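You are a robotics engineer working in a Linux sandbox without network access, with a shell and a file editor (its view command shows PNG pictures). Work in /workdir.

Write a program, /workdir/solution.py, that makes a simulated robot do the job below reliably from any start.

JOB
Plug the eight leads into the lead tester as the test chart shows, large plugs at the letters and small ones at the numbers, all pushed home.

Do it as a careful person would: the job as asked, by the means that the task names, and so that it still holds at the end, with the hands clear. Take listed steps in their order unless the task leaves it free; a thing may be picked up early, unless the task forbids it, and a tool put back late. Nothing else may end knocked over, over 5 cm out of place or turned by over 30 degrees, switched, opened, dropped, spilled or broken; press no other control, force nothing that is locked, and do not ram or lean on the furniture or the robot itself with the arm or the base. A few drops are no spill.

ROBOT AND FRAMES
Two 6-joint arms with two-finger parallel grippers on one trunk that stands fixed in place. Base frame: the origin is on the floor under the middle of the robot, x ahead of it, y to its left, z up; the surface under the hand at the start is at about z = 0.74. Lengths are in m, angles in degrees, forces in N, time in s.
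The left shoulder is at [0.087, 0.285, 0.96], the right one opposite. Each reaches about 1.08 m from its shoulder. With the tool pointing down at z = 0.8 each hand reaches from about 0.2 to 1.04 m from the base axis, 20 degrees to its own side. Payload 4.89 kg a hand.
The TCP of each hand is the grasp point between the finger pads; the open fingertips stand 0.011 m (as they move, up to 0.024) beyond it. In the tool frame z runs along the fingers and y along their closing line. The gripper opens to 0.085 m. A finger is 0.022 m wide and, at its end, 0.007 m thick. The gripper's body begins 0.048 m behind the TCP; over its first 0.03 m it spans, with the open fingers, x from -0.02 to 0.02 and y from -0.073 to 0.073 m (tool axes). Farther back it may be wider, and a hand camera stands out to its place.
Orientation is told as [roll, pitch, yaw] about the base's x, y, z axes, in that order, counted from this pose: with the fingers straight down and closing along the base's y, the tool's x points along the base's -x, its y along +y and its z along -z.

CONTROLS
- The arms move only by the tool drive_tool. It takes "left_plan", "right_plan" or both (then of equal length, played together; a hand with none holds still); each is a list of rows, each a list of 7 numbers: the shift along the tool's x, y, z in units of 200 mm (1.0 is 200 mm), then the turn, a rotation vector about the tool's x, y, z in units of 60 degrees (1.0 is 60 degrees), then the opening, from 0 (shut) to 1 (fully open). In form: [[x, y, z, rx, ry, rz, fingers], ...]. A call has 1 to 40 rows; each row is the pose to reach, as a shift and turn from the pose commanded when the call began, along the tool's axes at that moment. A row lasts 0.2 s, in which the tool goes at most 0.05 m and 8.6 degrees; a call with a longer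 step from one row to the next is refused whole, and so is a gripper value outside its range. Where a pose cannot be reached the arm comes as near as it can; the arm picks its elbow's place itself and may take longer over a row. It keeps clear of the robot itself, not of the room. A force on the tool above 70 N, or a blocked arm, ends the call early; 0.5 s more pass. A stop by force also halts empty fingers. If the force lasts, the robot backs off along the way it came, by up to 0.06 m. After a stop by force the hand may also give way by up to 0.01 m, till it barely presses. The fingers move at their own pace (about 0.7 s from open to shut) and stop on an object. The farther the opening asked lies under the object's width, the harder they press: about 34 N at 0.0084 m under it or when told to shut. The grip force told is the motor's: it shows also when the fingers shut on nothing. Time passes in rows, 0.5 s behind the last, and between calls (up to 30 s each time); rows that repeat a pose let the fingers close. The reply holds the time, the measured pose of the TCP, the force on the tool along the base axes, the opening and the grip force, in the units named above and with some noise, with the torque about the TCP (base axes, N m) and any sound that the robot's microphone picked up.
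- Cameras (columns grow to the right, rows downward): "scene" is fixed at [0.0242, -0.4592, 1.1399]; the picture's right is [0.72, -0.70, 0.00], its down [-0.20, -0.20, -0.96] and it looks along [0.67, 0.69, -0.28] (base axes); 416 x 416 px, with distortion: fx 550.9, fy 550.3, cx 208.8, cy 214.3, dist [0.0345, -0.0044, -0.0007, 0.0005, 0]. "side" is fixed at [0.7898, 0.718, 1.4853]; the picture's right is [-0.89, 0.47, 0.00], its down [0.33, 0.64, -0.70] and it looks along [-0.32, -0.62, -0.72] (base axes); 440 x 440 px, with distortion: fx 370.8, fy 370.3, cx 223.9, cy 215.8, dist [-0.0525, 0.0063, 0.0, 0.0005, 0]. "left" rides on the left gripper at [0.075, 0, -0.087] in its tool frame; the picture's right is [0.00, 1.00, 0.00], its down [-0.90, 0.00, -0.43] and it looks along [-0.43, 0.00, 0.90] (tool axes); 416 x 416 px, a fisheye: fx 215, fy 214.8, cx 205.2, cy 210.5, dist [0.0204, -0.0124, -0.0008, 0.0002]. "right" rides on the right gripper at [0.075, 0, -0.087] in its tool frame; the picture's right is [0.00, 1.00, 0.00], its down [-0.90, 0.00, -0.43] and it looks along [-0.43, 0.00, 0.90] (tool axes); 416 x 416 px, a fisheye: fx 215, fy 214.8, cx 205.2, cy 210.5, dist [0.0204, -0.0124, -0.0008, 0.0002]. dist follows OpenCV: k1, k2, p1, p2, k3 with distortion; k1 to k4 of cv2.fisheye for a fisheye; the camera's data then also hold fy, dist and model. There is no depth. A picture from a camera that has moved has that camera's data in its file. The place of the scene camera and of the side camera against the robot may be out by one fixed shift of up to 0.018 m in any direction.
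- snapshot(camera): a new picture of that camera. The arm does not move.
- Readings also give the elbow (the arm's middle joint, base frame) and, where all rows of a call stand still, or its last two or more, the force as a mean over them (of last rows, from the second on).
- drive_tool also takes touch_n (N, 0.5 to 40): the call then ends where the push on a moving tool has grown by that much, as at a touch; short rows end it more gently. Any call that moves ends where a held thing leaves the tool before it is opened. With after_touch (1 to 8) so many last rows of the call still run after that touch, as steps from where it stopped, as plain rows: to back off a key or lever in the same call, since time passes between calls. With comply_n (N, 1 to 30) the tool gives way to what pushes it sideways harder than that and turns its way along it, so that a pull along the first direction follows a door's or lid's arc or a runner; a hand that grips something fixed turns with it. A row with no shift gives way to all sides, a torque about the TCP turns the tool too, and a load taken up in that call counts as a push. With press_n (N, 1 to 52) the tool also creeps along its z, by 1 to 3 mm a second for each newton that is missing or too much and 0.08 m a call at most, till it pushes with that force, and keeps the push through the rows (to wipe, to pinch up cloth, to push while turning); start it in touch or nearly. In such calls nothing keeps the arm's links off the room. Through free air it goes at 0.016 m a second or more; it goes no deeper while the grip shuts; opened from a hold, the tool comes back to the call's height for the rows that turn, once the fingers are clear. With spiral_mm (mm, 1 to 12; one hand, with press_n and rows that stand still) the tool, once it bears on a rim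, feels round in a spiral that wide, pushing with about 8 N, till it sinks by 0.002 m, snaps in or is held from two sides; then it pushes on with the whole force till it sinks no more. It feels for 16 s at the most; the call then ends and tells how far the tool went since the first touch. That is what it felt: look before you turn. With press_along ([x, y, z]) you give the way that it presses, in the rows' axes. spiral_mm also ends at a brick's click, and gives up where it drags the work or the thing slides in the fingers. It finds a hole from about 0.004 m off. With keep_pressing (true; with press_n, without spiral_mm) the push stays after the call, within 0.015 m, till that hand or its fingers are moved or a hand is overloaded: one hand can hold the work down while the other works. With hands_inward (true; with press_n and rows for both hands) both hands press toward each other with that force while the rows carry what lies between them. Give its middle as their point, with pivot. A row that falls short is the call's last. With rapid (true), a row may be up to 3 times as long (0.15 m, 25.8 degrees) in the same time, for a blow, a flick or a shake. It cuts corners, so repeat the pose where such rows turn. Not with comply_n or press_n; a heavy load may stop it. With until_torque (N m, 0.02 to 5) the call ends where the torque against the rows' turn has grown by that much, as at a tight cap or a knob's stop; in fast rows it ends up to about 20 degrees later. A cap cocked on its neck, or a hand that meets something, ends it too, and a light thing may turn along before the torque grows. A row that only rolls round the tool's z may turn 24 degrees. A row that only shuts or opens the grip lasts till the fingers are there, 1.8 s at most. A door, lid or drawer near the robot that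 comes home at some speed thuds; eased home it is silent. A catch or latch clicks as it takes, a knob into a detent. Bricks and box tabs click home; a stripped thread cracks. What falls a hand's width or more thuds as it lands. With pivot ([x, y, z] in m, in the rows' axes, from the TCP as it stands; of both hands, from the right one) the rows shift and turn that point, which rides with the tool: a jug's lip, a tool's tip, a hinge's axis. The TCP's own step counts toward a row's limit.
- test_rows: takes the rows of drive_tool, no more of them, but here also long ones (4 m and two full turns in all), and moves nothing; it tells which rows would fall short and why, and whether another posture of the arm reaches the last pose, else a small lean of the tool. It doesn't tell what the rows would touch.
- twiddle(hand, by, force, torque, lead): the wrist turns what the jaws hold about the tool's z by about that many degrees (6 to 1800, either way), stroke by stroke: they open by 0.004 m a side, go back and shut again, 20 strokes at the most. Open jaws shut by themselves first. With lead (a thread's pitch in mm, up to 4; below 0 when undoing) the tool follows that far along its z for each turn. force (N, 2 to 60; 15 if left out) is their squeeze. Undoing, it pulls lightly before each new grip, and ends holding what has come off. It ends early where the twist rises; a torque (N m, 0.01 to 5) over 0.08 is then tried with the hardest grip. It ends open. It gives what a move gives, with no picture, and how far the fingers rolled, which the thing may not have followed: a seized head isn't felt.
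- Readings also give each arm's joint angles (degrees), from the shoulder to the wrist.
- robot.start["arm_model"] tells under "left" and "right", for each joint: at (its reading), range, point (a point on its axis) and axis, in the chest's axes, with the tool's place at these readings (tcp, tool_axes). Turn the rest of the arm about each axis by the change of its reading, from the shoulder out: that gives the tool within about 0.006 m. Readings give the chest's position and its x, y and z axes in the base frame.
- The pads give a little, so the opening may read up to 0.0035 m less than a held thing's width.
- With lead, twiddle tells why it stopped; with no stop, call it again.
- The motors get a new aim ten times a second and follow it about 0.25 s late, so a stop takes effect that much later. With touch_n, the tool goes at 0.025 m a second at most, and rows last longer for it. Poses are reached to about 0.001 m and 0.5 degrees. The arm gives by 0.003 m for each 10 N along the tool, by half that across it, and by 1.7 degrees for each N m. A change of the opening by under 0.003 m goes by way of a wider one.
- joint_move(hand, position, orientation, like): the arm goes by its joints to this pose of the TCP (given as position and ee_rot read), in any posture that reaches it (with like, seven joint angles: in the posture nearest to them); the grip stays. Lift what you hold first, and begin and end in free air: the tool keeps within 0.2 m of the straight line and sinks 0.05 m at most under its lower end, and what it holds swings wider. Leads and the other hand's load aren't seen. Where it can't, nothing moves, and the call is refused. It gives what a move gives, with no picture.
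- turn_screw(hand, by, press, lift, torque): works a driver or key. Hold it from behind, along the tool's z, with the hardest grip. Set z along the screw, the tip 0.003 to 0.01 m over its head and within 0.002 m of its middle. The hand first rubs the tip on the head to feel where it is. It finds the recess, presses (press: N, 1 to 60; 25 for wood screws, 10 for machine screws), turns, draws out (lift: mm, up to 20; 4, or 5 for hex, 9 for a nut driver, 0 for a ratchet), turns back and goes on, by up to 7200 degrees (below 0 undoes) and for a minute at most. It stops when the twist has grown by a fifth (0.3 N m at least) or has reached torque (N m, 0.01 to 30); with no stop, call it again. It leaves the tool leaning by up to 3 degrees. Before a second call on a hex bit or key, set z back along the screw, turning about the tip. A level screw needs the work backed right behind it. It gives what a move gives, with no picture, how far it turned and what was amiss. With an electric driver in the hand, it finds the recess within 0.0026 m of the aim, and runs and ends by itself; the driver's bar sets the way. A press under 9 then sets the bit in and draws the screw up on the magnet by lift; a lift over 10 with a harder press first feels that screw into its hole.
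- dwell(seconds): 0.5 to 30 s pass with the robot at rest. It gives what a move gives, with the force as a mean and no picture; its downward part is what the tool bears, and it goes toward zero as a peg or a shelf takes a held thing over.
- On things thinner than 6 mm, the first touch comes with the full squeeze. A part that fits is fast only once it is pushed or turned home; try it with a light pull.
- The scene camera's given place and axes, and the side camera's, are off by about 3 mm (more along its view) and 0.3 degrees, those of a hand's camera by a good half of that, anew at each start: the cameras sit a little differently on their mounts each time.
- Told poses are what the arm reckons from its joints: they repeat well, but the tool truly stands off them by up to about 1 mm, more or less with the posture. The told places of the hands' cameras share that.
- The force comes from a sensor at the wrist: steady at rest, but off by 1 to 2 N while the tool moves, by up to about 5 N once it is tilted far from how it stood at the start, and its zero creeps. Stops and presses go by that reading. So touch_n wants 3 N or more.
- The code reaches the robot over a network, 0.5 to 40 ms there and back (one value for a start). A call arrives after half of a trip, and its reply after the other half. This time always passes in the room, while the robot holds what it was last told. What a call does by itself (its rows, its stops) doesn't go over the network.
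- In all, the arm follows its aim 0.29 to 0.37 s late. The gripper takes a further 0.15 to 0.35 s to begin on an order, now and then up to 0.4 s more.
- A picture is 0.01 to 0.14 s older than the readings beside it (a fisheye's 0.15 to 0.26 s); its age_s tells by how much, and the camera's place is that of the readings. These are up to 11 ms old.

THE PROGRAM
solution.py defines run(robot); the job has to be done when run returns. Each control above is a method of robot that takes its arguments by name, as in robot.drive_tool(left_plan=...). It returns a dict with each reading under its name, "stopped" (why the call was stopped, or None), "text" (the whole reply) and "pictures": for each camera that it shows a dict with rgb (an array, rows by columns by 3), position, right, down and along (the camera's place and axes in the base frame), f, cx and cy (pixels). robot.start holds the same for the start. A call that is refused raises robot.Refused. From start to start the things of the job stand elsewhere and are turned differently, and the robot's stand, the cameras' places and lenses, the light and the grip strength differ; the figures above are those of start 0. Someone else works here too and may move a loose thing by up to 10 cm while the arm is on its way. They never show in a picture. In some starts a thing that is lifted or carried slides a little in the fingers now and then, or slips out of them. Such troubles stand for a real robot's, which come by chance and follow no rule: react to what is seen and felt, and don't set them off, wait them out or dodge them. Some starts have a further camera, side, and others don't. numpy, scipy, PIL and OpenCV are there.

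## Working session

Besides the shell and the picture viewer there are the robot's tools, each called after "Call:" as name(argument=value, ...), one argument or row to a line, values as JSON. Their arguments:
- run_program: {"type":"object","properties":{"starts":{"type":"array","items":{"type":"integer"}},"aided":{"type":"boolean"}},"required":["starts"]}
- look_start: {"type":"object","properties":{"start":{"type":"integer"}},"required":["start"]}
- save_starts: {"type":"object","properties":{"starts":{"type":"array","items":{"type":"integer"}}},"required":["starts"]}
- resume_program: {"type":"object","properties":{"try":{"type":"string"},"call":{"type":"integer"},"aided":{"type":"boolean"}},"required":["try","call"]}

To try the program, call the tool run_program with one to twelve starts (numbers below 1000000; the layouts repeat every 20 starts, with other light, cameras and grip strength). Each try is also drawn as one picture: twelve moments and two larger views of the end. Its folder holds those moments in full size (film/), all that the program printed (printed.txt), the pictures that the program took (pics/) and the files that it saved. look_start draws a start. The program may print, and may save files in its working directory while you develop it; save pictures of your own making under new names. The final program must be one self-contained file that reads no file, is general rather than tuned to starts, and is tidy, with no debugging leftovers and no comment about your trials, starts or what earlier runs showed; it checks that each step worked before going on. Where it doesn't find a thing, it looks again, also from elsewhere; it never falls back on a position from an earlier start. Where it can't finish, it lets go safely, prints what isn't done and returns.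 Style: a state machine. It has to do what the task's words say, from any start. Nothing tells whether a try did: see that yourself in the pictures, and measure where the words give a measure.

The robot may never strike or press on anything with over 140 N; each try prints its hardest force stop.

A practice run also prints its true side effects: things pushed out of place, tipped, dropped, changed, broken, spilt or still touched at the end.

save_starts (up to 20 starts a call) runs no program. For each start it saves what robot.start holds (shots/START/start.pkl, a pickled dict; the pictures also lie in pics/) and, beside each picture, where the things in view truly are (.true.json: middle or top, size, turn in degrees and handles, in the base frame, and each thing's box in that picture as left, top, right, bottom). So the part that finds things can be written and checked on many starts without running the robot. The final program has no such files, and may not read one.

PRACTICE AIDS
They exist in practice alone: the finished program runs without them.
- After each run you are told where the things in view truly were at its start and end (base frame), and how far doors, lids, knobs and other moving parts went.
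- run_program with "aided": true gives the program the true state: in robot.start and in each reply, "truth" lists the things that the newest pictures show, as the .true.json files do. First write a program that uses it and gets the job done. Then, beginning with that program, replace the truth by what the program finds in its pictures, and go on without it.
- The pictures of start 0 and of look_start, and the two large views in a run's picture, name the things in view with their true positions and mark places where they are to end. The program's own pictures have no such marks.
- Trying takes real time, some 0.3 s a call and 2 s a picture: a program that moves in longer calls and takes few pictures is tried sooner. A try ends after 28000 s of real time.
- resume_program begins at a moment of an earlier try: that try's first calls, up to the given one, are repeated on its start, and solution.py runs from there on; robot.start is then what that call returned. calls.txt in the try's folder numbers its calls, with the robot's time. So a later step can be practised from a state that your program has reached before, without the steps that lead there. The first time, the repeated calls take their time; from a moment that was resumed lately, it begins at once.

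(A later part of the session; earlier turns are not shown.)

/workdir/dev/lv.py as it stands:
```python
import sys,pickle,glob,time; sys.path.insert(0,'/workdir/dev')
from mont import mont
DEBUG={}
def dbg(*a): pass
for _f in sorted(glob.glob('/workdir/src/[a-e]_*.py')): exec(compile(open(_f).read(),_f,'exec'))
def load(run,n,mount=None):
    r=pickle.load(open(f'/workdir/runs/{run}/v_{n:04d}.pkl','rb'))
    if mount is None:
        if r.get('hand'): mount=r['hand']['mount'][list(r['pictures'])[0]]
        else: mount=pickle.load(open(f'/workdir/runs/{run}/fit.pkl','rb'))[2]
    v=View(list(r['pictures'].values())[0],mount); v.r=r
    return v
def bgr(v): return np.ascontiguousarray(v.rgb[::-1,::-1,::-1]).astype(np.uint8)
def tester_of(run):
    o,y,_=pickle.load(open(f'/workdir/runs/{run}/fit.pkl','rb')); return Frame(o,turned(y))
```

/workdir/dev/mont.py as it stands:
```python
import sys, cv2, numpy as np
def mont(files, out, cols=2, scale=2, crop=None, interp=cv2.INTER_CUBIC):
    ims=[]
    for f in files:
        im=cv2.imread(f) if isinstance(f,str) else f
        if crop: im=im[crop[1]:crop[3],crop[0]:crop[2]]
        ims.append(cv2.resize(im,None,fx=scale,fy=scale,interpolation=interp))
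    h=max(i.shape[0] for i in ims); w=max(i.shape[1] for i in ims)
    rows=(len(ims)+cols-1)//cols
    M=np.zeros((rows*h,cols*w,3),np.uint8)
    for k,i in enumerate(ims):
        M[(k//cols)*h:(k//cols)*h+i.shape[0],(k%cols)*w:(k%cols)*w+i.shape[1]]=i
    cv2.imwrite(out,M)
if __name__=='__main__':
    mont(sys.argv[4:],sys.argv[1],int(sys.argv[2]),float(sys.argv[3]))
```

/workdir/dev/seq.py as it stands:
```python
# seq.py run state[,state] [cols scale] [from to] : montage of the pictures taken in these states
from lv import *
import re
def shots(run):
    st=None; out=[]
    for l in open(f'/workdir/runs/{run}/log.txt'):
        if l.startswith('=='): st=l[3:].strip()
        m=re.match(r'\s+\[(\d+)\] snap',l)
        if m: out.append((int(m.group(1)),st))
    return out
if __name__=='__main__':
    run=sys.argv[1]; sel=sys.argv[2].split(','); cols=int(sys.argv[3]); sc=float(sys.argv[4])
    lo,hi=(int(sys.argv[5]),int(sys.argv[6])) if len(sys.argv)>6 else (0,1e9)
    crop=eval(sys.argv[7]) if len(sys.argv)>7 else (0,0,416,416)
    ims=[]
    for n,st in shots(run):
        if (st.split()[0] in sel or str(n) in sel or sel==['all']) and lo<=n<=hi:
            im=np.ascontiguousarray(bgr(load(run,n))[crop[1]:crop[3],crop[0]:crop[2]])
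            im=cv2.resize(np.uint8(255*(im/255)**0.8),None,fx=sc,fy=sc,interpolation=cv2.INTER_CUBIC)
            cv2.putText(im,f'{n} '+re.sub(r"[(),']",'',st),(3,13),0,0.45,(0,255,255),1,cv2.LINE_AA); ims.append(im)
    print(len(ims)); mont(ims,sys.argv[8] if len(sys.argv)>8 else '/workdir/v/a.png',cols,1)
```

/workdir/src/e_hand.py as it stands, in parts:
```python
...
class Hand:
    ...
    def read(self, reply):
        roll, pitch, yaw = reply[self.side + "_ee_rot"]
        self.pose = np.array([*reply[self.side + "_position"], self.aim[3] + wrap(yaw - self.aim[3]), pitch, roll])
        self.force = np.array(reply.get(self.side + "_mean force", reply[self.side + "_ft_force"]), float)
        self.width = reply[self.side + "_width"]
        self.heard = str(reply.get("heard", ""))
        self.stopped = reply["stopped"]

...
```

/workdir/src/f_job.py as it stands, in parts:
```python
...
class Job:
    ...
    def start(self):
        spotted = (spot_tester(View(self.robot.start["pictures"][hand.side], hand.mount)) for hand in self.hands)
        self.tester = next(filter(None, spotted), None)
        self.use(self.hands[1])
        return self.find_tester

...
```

View /workdir/v/a.png

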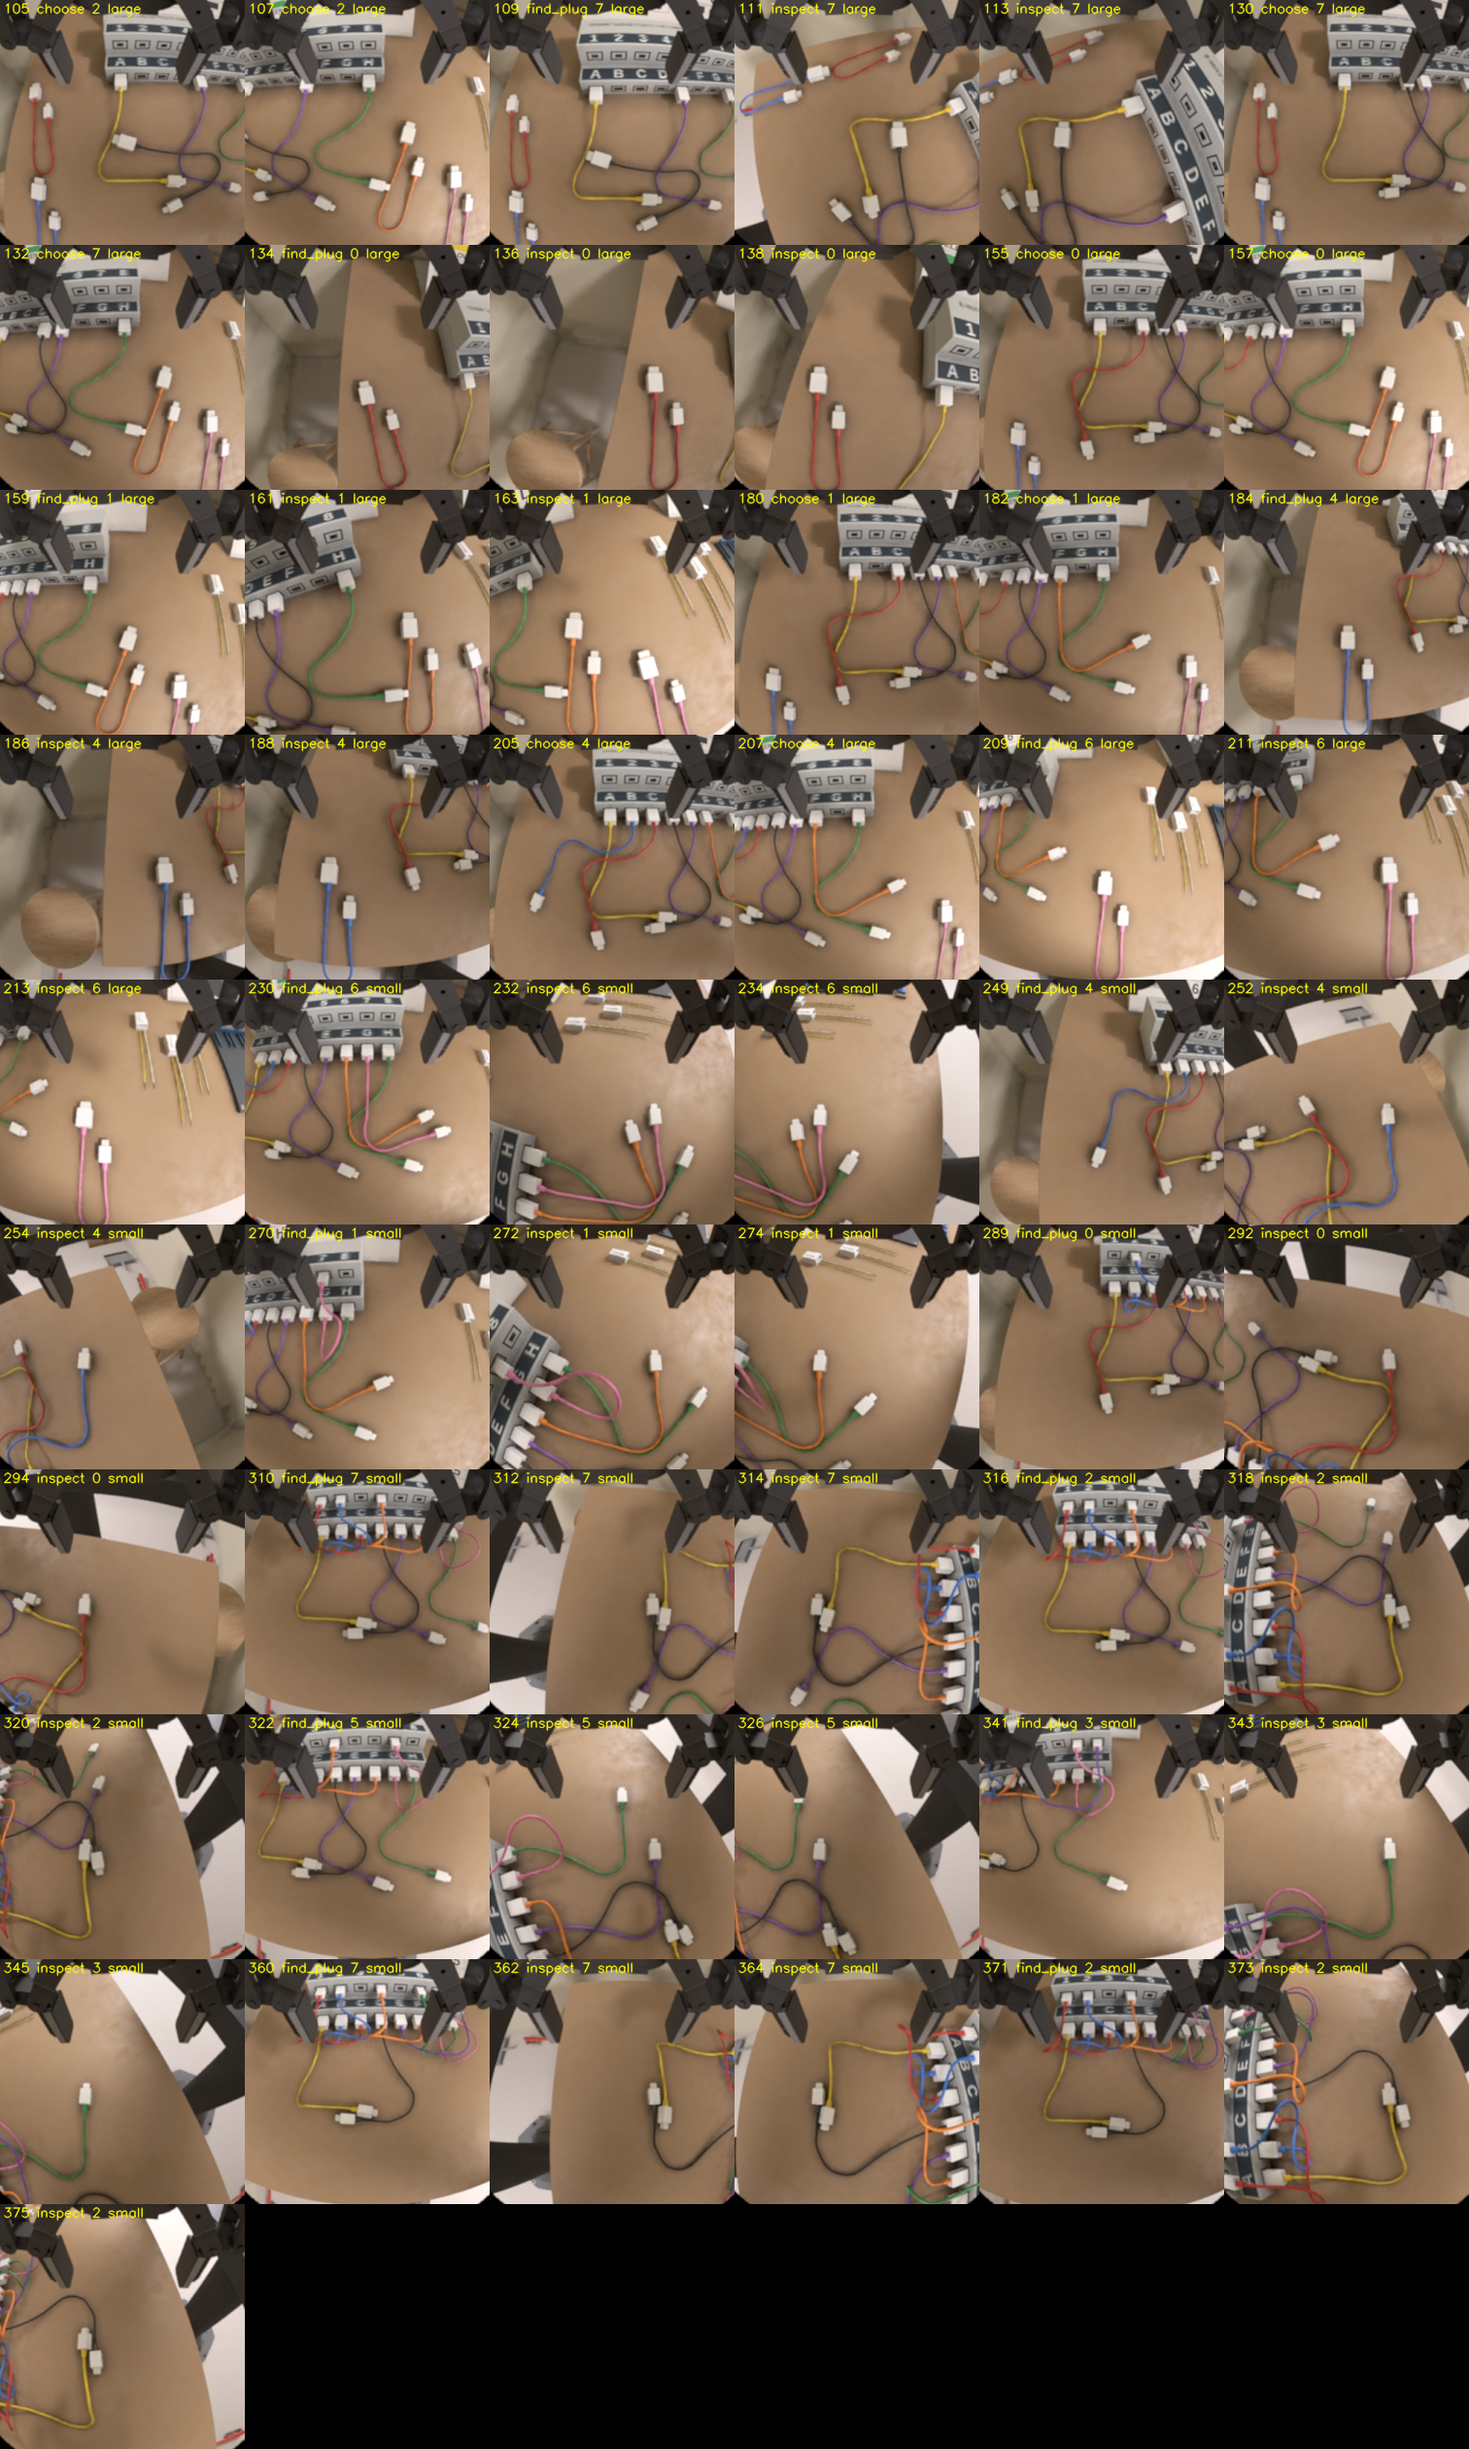

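View /workdir/v/b.png

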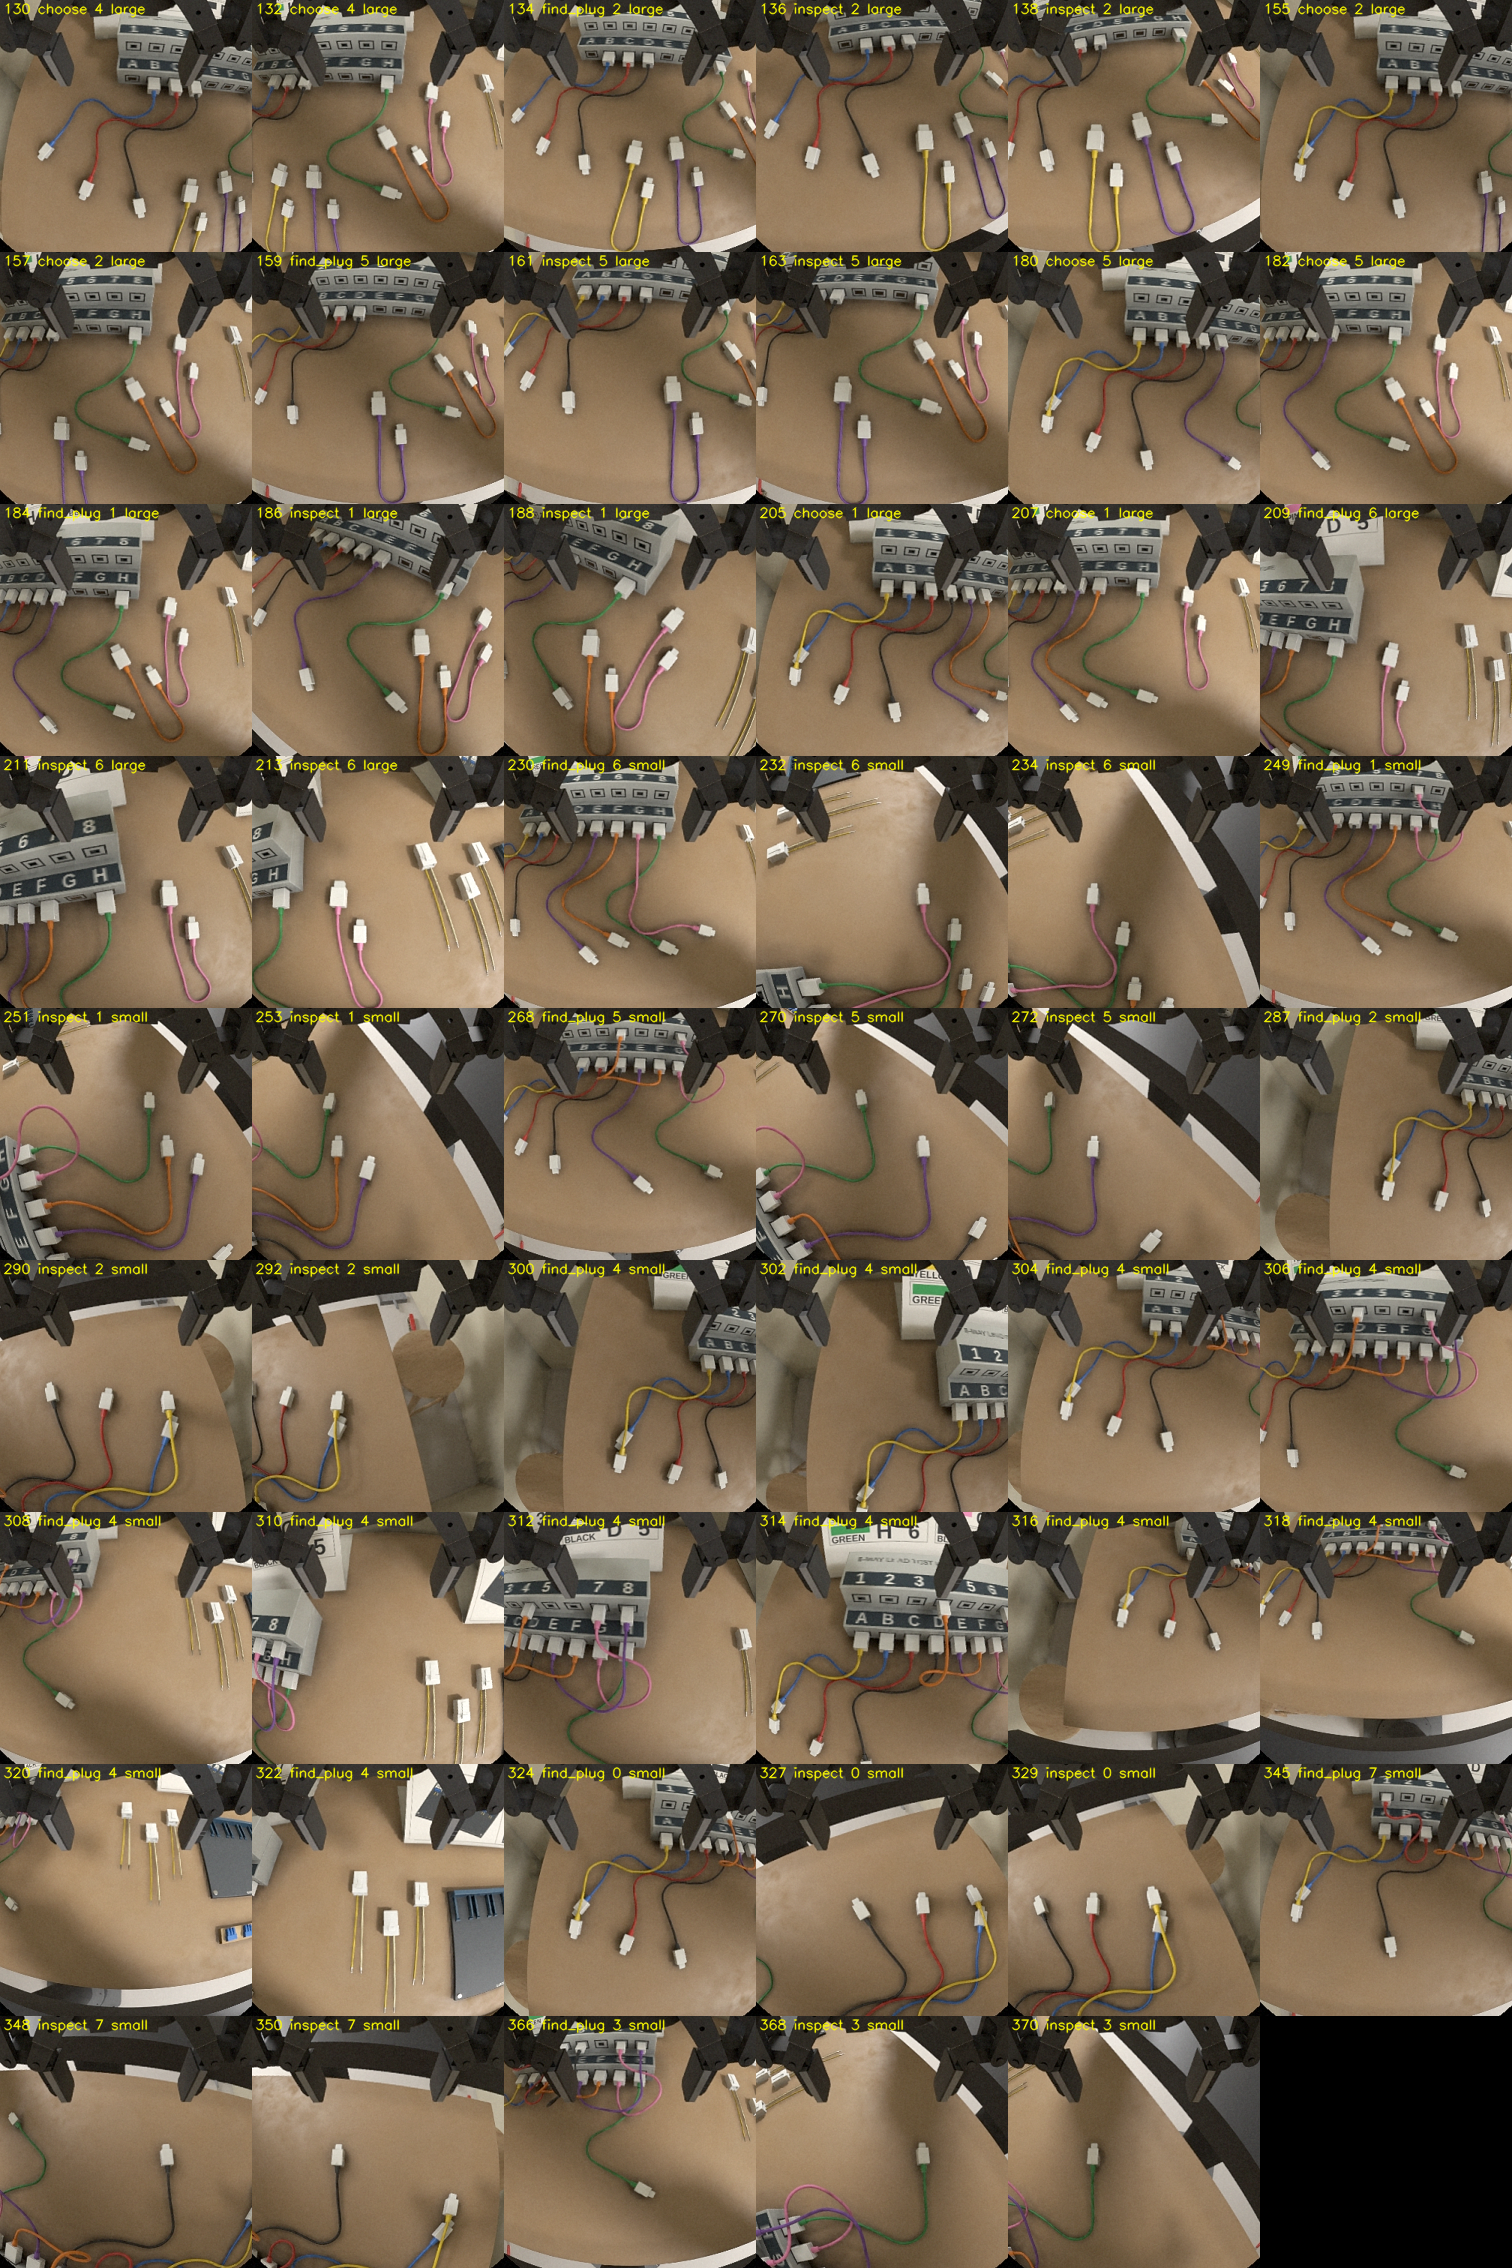

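```bash
cd /workdir/runs; grep -A14 -m1 "== find_plug (4, 'small')" 016_start46/log.txt | cut -c1-200; grep -A16 -m1 "== inspect (2, 'small')" 016_start56/log.txt | cut -c1-330; grep -A6 -m1 "== present (0, 'large')" 016_start51/log.txt | cut -c1-250; cd ../dev; python seq.py 016_start51 all 4 0.9 150 185
```

```text
== find_plug (4, 'small')
  [262] t=549.7 (2s) l n=10  p=[0.5519, 0.3662, 0.9021] r=[0.0, 0.1, -0.1] F=[-0.78, 0.46, 0.52] w=0.0847  
  [263] snap left
    spot [-341  304] large 0.76 0.78 [0.02 0.02 0.02] None 29
    spot [-334  190] small 0.72 0.72 [0.49 0.47 0.43] None 88
    spot [-339  340] large 0.81 0.85 [0.72 0.58 0.54] None 74
    spot [-207  114] small 0.96 0.99 [0.58 0.22 0.19] 0 -140
    spot [-199  210] small 0.98 0.99 [0.23 0.38 0.69] 4 -177
    spot [-179   29] small 0.95 0.99 [0.74 0.62 0.21] 2 -96
== inspect (4, 'small')
== choose (4, 'small')
== find_plug (1, 'small')
  [264] t=553.1 (2s) l n=10  p=[0.5247, 0.0322, 0.902] r=[0.0, 0.1, -0.1] F=[-0.82, -0.86, 0.25] w=0.0847  
  [265] snap left
    spot [-205  -87] small 0.98 0.99 [0.43 0.28 0.57] 5 -107
== inspect (2, 'small')
  [288] t=608.5 (3s) l n=18  p=[0.3603, 0.3219, 0.9017] r=[0.0, -0.2, 144.4] F=[0.5, 0.4, -0.3] w=0.0852  
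  [289] t=610.3 (1s) l n=6  p=[0.344, 0.315, 0.868] r=[-0.1, -0.2, 168.3] F=[0.44, 0.16, -0.39] w=0.0852  
  [290] snap left
  [291] t=612.1 (1s) l n=5  p=[0.366, 0.4228, 0.8679] r=[0.0, -0.2, 168.2] F=[-0.09, 0.84, -0.09] w=0.0852  
  [292] snap left
    fit [0.3819 0.363  0.748 ] [168.  14.   1.] 0.948 [0.86 0.73 0.26]
== grasp (2, 'small')
  [293] t=613.9 (1s) l n=5  p=[0.3777, 0.3631, 0.8744] r=[-0.1, 14.1, 168.5] F=[0.92, -0.74, 0.85] w=0.0216  
  [294] t=615.0 (1s) l n=2  p=[0.3783, 0.3629, 0.8189] r=[-0.1, 14.1, 168.4] F=[0.5, -0.4, 1.2] w=0.0216  
    TEXT True ["left hand out of reach, approached as far as the arm can: row 2 (row 2: the arm would meet the robot's body; short by 0.015 m and 0.0 degrees)"]
  [295] t=615.8 (1s) l n=10 {'touch_n': 4} p=[0.3779, 0.3627, 0.8178] r=[-0.1, 14.1, 168.5] F=[0.6, -0.2, 0.6] w=0.0216  
    TEXT True ["left hand out of reach, approached as far as the arm can: row 1 (row 1: the arm would meet the robot's body; short by 0.004 m and 0.0 degrees)"]
== let_go (2, 'small')
  [296] t=617.8 (1s) l n=1  p=[0.3778, 0.3627, 0.8178] r=[-0.1, 14.1, 168.5] F=[0.51, -0.15, 0.68] w=0.0232  
  [297] t=619.3 (1s) l n=4  p=[0.3775, 0.3627, 0.8998] r=[0.0, 0.2, 168.5] F=[-0.5, -0.1, -0.4] w=0.0232  
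== choose (2, 'small')
== present (0, 'large')
  [173] t=366.4 (9s) l n=16 {'touch_n': 6} p=[0.5794, 0.1571, 0.7877] r=[0.2, -0.1, 4.4] F=[1.2, 0.03, 8.12] w=0.0204  stopped in row 16 (left hand): the force on the tool changed by as much as was asked; the commanded pose now lies on the row's line
== put_down (0, 'large')
  [174] t=368.0 (5s) l n=5  p=[0.5785, 0.1572, 0.8696] r=[0.2, -0.1, 4.4] F=[-0.2, -0.5, -0.7] w=0.0204  
  [175] t=369.4 (3s) l n=4  p=[0.5196, 0.1272, 0.8689] r=[0.2, -0.2, 4.4] F=[-0.2, -0.7, 0.0] w=0.0204  
== put_back (0, 'large')
  [176] t=371.1 (3s) l n=5  p=[0.4611, 0.0983, 0.8032] r=[-0.1, -0.3, 4.3] F=[0.1, -0.4, 0.4] w=0.0204  
9
```

View /workdir/v/a.png

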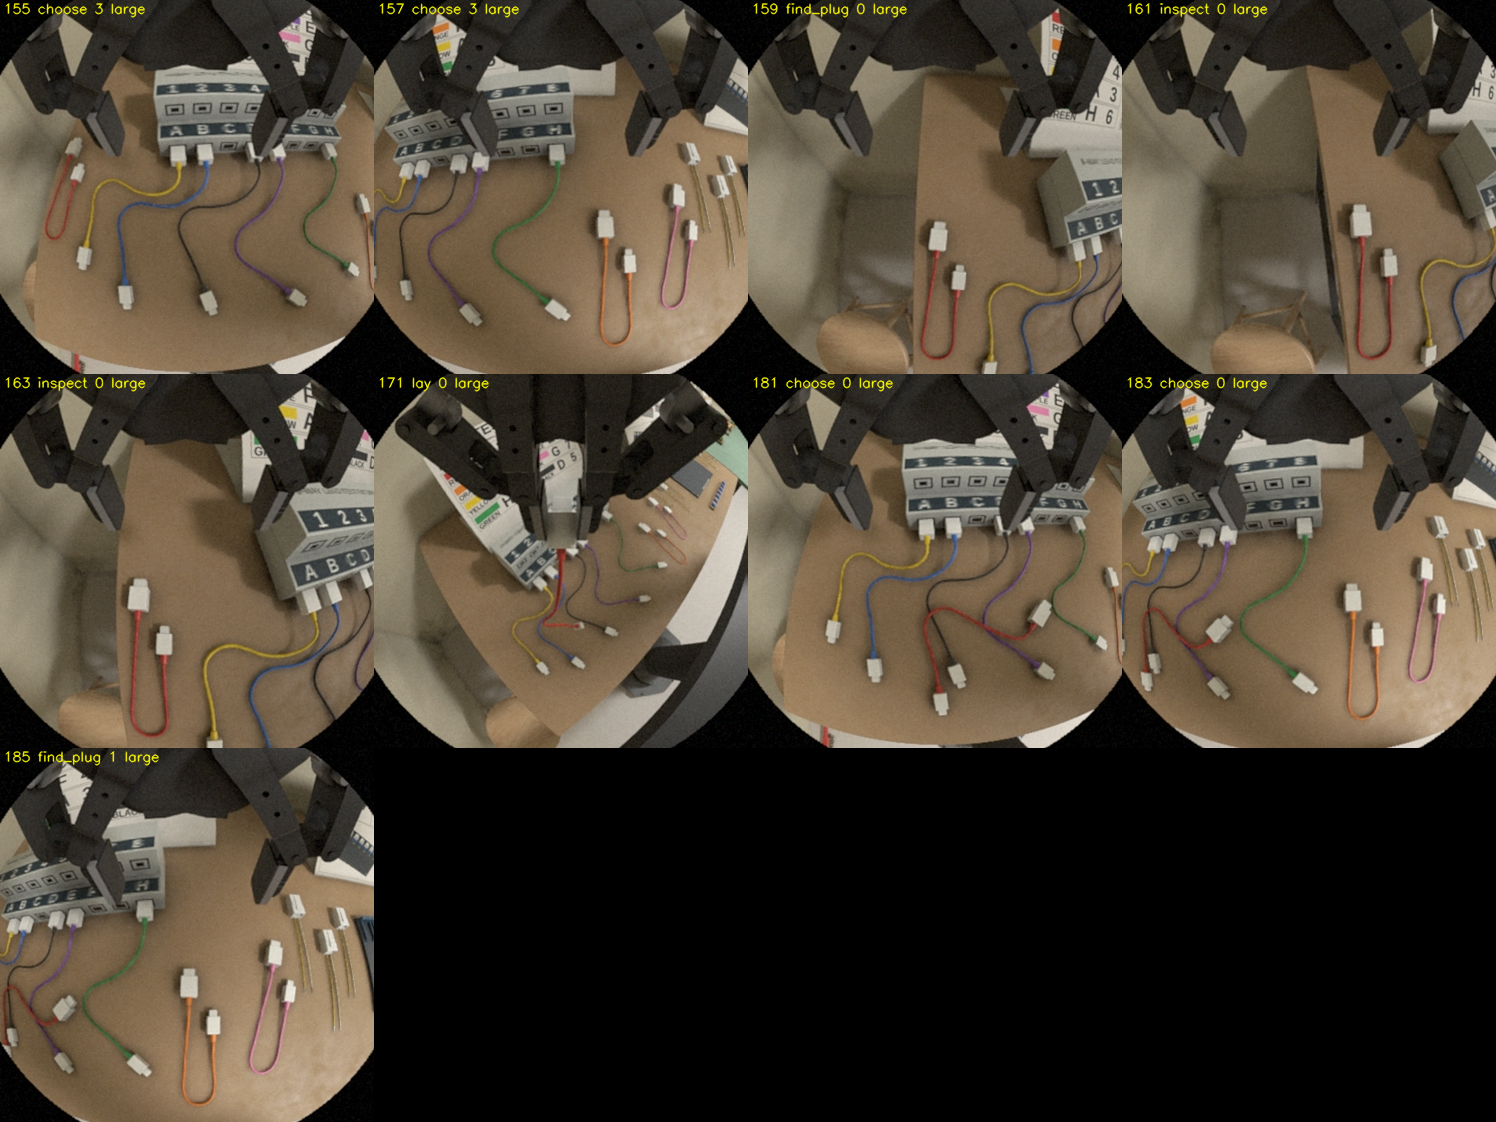

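```bash
cd /workdir/dev; python seq.py 016_start51 lay 5 2.0 0 999 "(130,90,286,260)"; python seq.py 016_start41 lay,present 8 1.25 0 235 "(130,90,286,260)" /workdir/v/b.png; python - <<'E'
from lv import *
s=pickle.load(open('/workdir/shots/6/start.pkl','rb')) if glob.glob('/workdir/shots/6/start.pkl') else None
print(s['arm_model']['left'], s['chest position'])
print(s['arm_model']['right']['point'][0])
E
```

```text
9
16
{'at': [-3.45, 7.59, 0.0, 100.51, 108.05, 90.05, -3.49], 'range': [[-170.0, 170.0], [-95.0, 112.0], [0.0, 0.0], [2.0, 164.0], [-66.0, 273.0], [-170.0, 170.0], [-175.0, 175.0]], 'point': [[0.06, 0.42, 0.0], [0.0683, 0.2822, 0.0], [0.0683, 0.2822, 0.0], [0.1165, 0.4164, 0.4213], [0.4884, 0.4388, 0.2994], [0.496, 0.312, 0.2994], [0.5957, 0.3181, 0.1993]], 'axis': [[0.0, 0.0, -1.0], [-0.0602, 0.9982, 0.0], [0.0, 0.0, 0.0], [-0.0602, 0.9982, 0.0], [0.0602, -0.9982, 0.0], [0.9982, 0.0602, -0.0011], [0.0011, -0.0007, 1.0]], 'slides': [False, False, False, False, False, False, False], 'tcp': [0.5956, 0.3182, 0.0573], 'tool_axes': [[-1.0, 0.0007, 0.0011], [0.0007, 1.0, 0.0007], [-0.0011, 0.0007, -1.0]]} [0.0001, 0.0001, 0.96]
[0.06, -0.42, 0.0]
```

View /workdir/v/a.png

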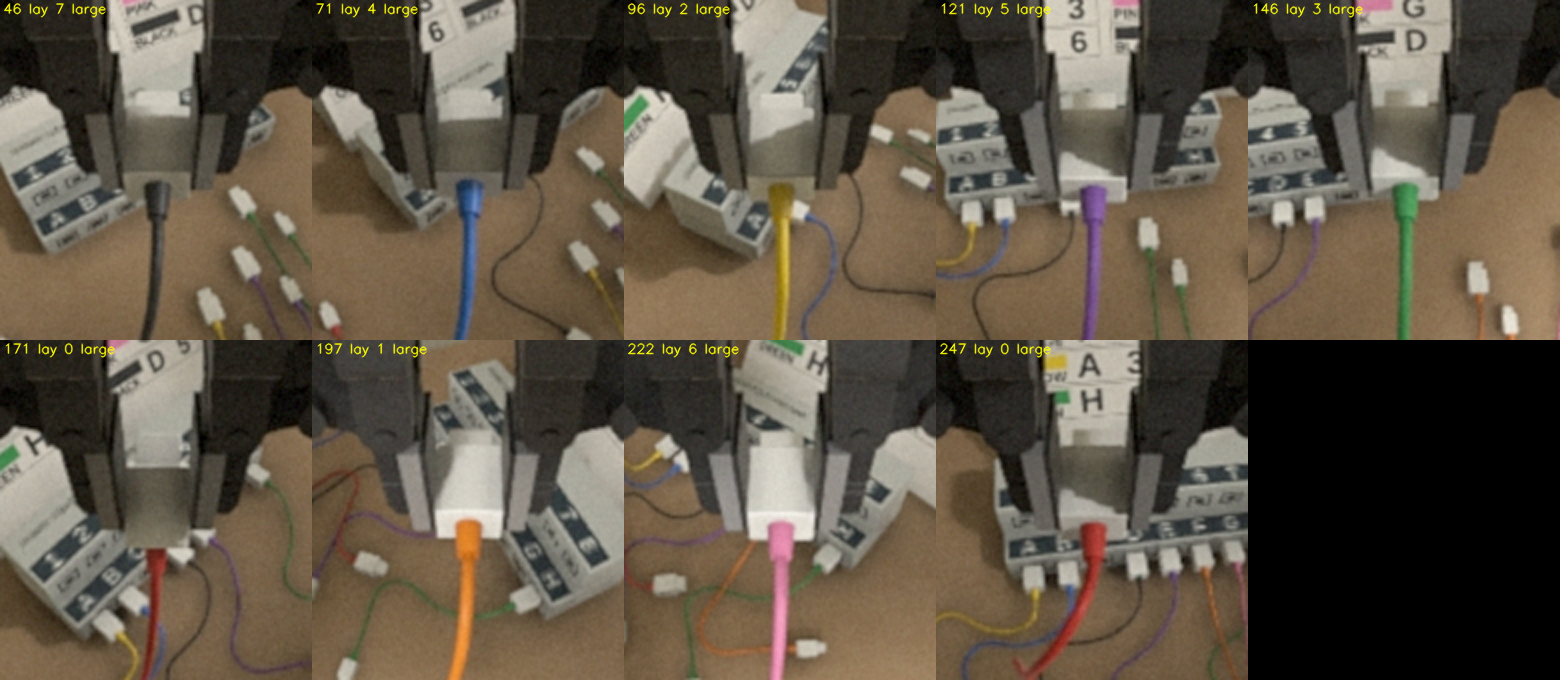

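View /workdir/v/b.png

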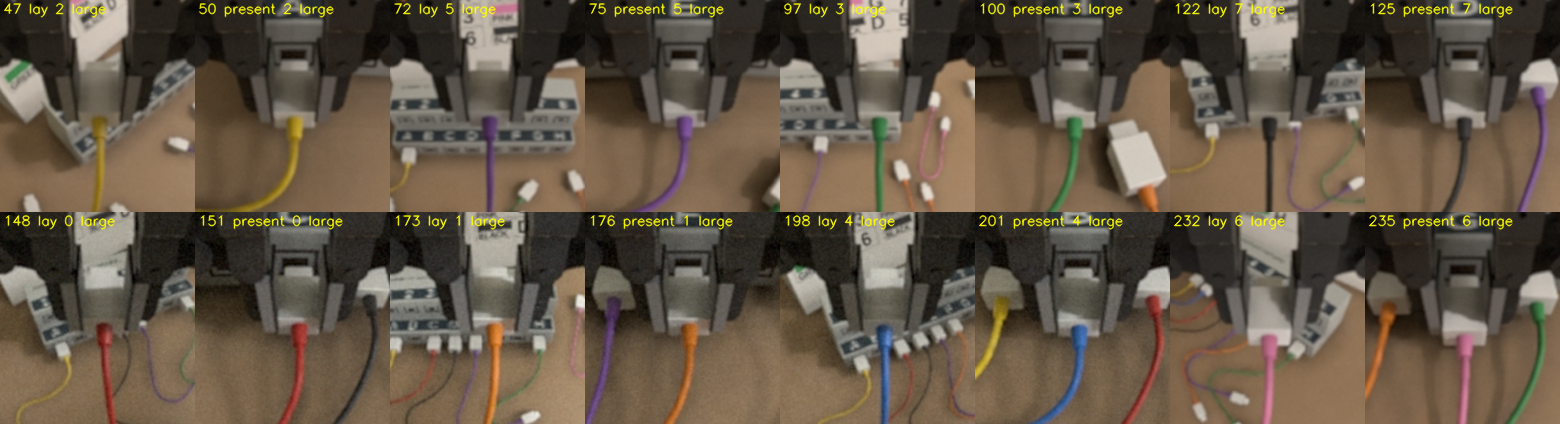

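```bash
cd /workdir/runs; for r in 015_* 016_*; do echo "== $r"; grep FIT $r/log.txt; python - $r <<'E'
import sys,re
r=sys.argv[1]
h=[l.split()[3] for l in open(r+'/log.txt') if 'spiral_mm' in l]
o=re.findall(r'\[ (\S+) (\S+) (\S+) ',open(r+'/printed.txt').read())
print(' '.join(f'{a}{b[0]}' for a,b in zip(h,o)))
E
done; ls 016_start46
```

```text
== 015_start43
FIT [22, 23, 23] [0.543  0.0366 0.74  ] 5.12 [ 2.4  3.2 -3.2  5.   2.3 -4.5] 0.38
FIT [25, 25, 24] [0.5415 0.0361 0.74  ] 5.07 [ 2.7  0.3 -3.4  5.5  3.3 -4.7] 0.2
r2.9 r2.6 r2.9 r4.4 r2.2 r4.4 r4.0 r3.6 r3.9 r3.6 r2.3 r4.4 l3.2 r2.8 r2.0 l-0.1
== 015_start48
FIT [26, 26, 24] [0.5494 0.0026 0.74  ] -9.87 [ 0.9 -0.  -1.7  4.1  0.8  0.8] 0.28
FIT [26, 24, 24] [0.5506 0.0025 0.74  ] -9.86 [ 1.9  1.4  0.9  2.6  1.4 -2.4] 0.27
l1.0 l1.6 l1.4 l0.2 l0.3 l1.4 l2.1 r0.7 r2.2 r1.8 l-0.2 l0.6 l0.2 r2.6 l-1.3 l1.0
== 016_start41
FIT [23, 21, 22] [ 0.6321 -0.0223  0.74  ] -12.77 [ 0.5  1.2 -3.9  5.2  3.7 -2.3] 0.34
FIT [25, 26, 24] [ 0.6308 -0.0222  0.74  ] -12.6 [ 2.3  0.3  0.7  1.1  1.1 -1.8] 0.23
r2.1 r1.8 r2.8 r2.6 l0.3 l1.2 l1.4 r6.7 r2.4 l2.3 l2.5 r2.9 l3.8 l3.0 l3.5 l2.9
== 016_start45
FIT [26, 23, 24] [0.643  0.1664 0.74  ] 8.29 [ 0.   2.6 -3.1  1.5  4.2 -1.9] 0.3
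FIT [26, 25, 23] [0.6408 0.1651 0.74  ] 8.62 [ 1.1  0.3 -0.5  3.4  0.9  5. ] 0.2
l1.5 l1.4 l1.4 l1.8 l1.7 l1.1 l0.5 l1.4 l2.3 l1.4 l3.3 l2.6 l2.6 l3.1
== 016_start46
FIT [26, 26, 24] [0.6663 0.1477 0.74  ] -2.16 [-2.   0.9 -2.   6.5 -0.6 -0. ] 0.44
FIT [26, 26, 24] [0.6654 0.1473 0.74  ] -2.56 [ 1.2 -1.9 -2.5  3.7  3.  -5.8] 0.24
l1.3 l1.2 l1.2 l2.2 l0.8 r0.5 l-0.4 l0.3 l2.4 l2.2 l1.4 l2.5 l4.2 l2.8 l2.5
== 016_start47
FIT [26, 26, 24] [0.6327 0.1075 0.74  ] 1.22 [ 0.1  0.3 -1.3  6.2  0.6  3.7] 0.21
FIT [24, 24, 24] [0.6351 0.1057 0.74  ] 1.27 [ 0.3  0.3 -0.2  3.6 -0.4  2.3] 0.27
l-0.4 l0.3 l1.7 l0.3 l0.9 l1.2 l1.6 l0.4 l0.3 l0.2 l2.3 l0.7 l-0.6 l0.6
== 016_start51
FIT [26, 26, 24] [0.614 0.104 0.74 ] 4.26 [1.9 1.4 1.6 3.7 3.9 3.1] 0.37
FIT [26, 25, 24] [0.616  0.1031 0.74  ] 4.37 [-0.2 -0.8  0.4  3.3  1.7 -0.8] 0.17
l1.5 l0.1 l1.0 l1.7 l1.9 l1.3 l1.4 l1.5 l1.1 l0.5 l1.3 l1.6 l-0.7 r2.0 r1.9
== 016_start56
FIT [26, 25, 24] [0.5369 0.0802 0.74  ] -3.54 [ 0.5  1.9 -2.5  3.6  1.1 -1.1] 0.18
FIT [26, 25, 24] [0.5362 0.0808 0.74  ] -3.93 [-0.2 -0.4 -1.8  3.9  3.2 -5.7] 0.21
l1.5 l1.3 l1.7 l-0.2 l1.1 l1.5 l2.0 l1.7 l2.0 l1.7 l0.9 l-0.0 l2.7 l1.7
calls.txt
film
film.png
log.txt
pics
printed.txt
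solution.py
survey.pkl
v_0003.pkl
v_0005.pkl
v_0007.pkl
v_0009.pkl
v_0011.pkl
v_0014.pkl
v_0016.pkl
v_0018.pkl
v_0020.pkl
v_0022.pkl
v_0024.pkl
v_0026.pkl
v_0028.pkl
v_0030.pkl
v_0032.pkl
v_0034.pkl
v_0036.pkl
v_0038.pkl
v_0040.pkl
v_0042.pkl
v_0044.pkl
v_0046.pkl
v_0048.pkl
v_0050.pkl
v_0058.pkl
v_0061.pkl
v_0067.pkl
v_0069.pkl
v_0071.pkl
v_0073.pkl
v_0075.pkl
v_0083.pkl
v_0086.pkl
v_0092.pkl
v_0094.pkl
v_0096.pkl
v_0098.pkl
v_0100.pkl
v_0108.pkl
v_0111.pkl
v_0117.pkl
v_0119.pkl
v_0121.pkl
v_0123.pkl
v_0125.pkl
v_0133.pkl
v_0136.pkl
v_0142.pkl
v_0144.pkl
v_0146.pkl
v_0148.pkl
v_0150.pkl
v_0158.pkl
v_0161.pkl
v_0167.pkl
v_0169.pkl
v_0171.pkl
v_0174.pkl
v_0176.pkl
v_0184.pkl
v_0187.pkl
v_0193.pkl
v_0195.pkl
v_0198.pkl
v_0200.pkl
v_0202.pkl
v_0210.pkl
v_0213.pkl
v_0219.pkl
v_0221.pkl
v_0223.pkl
v_0225.pkl
v_0227.pkl
v_0235.pkl
v_0238.pkl
v_0244.pkl
v_0246.pkl
v_0248.pkl
v_0257.pkl
v_0263.pkl
v_0265.pkl
v_0267.pkl
v_0269.pkl
v_0278.pkl
v_0284.pkl
v_0286.pkl
v_0288.pkl
v_0297.pkl
v_0303.pkl
v_0305.pkl
v_0307.pkl
v_0316.pkl
v_0322.pkl
v_0324.pkl
v_0326.pkl
v_0335.pkl
v_0341.pkl
v_0343.pkl
v_0345.pkl
v_0354.pkl
v_0360.pkl
v_0362.pkl
v_0364.pkl
v_0373.pkl
v_0379.pkl
v_0381.pkl
v_0383.pkl
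v_0385.pkl
```

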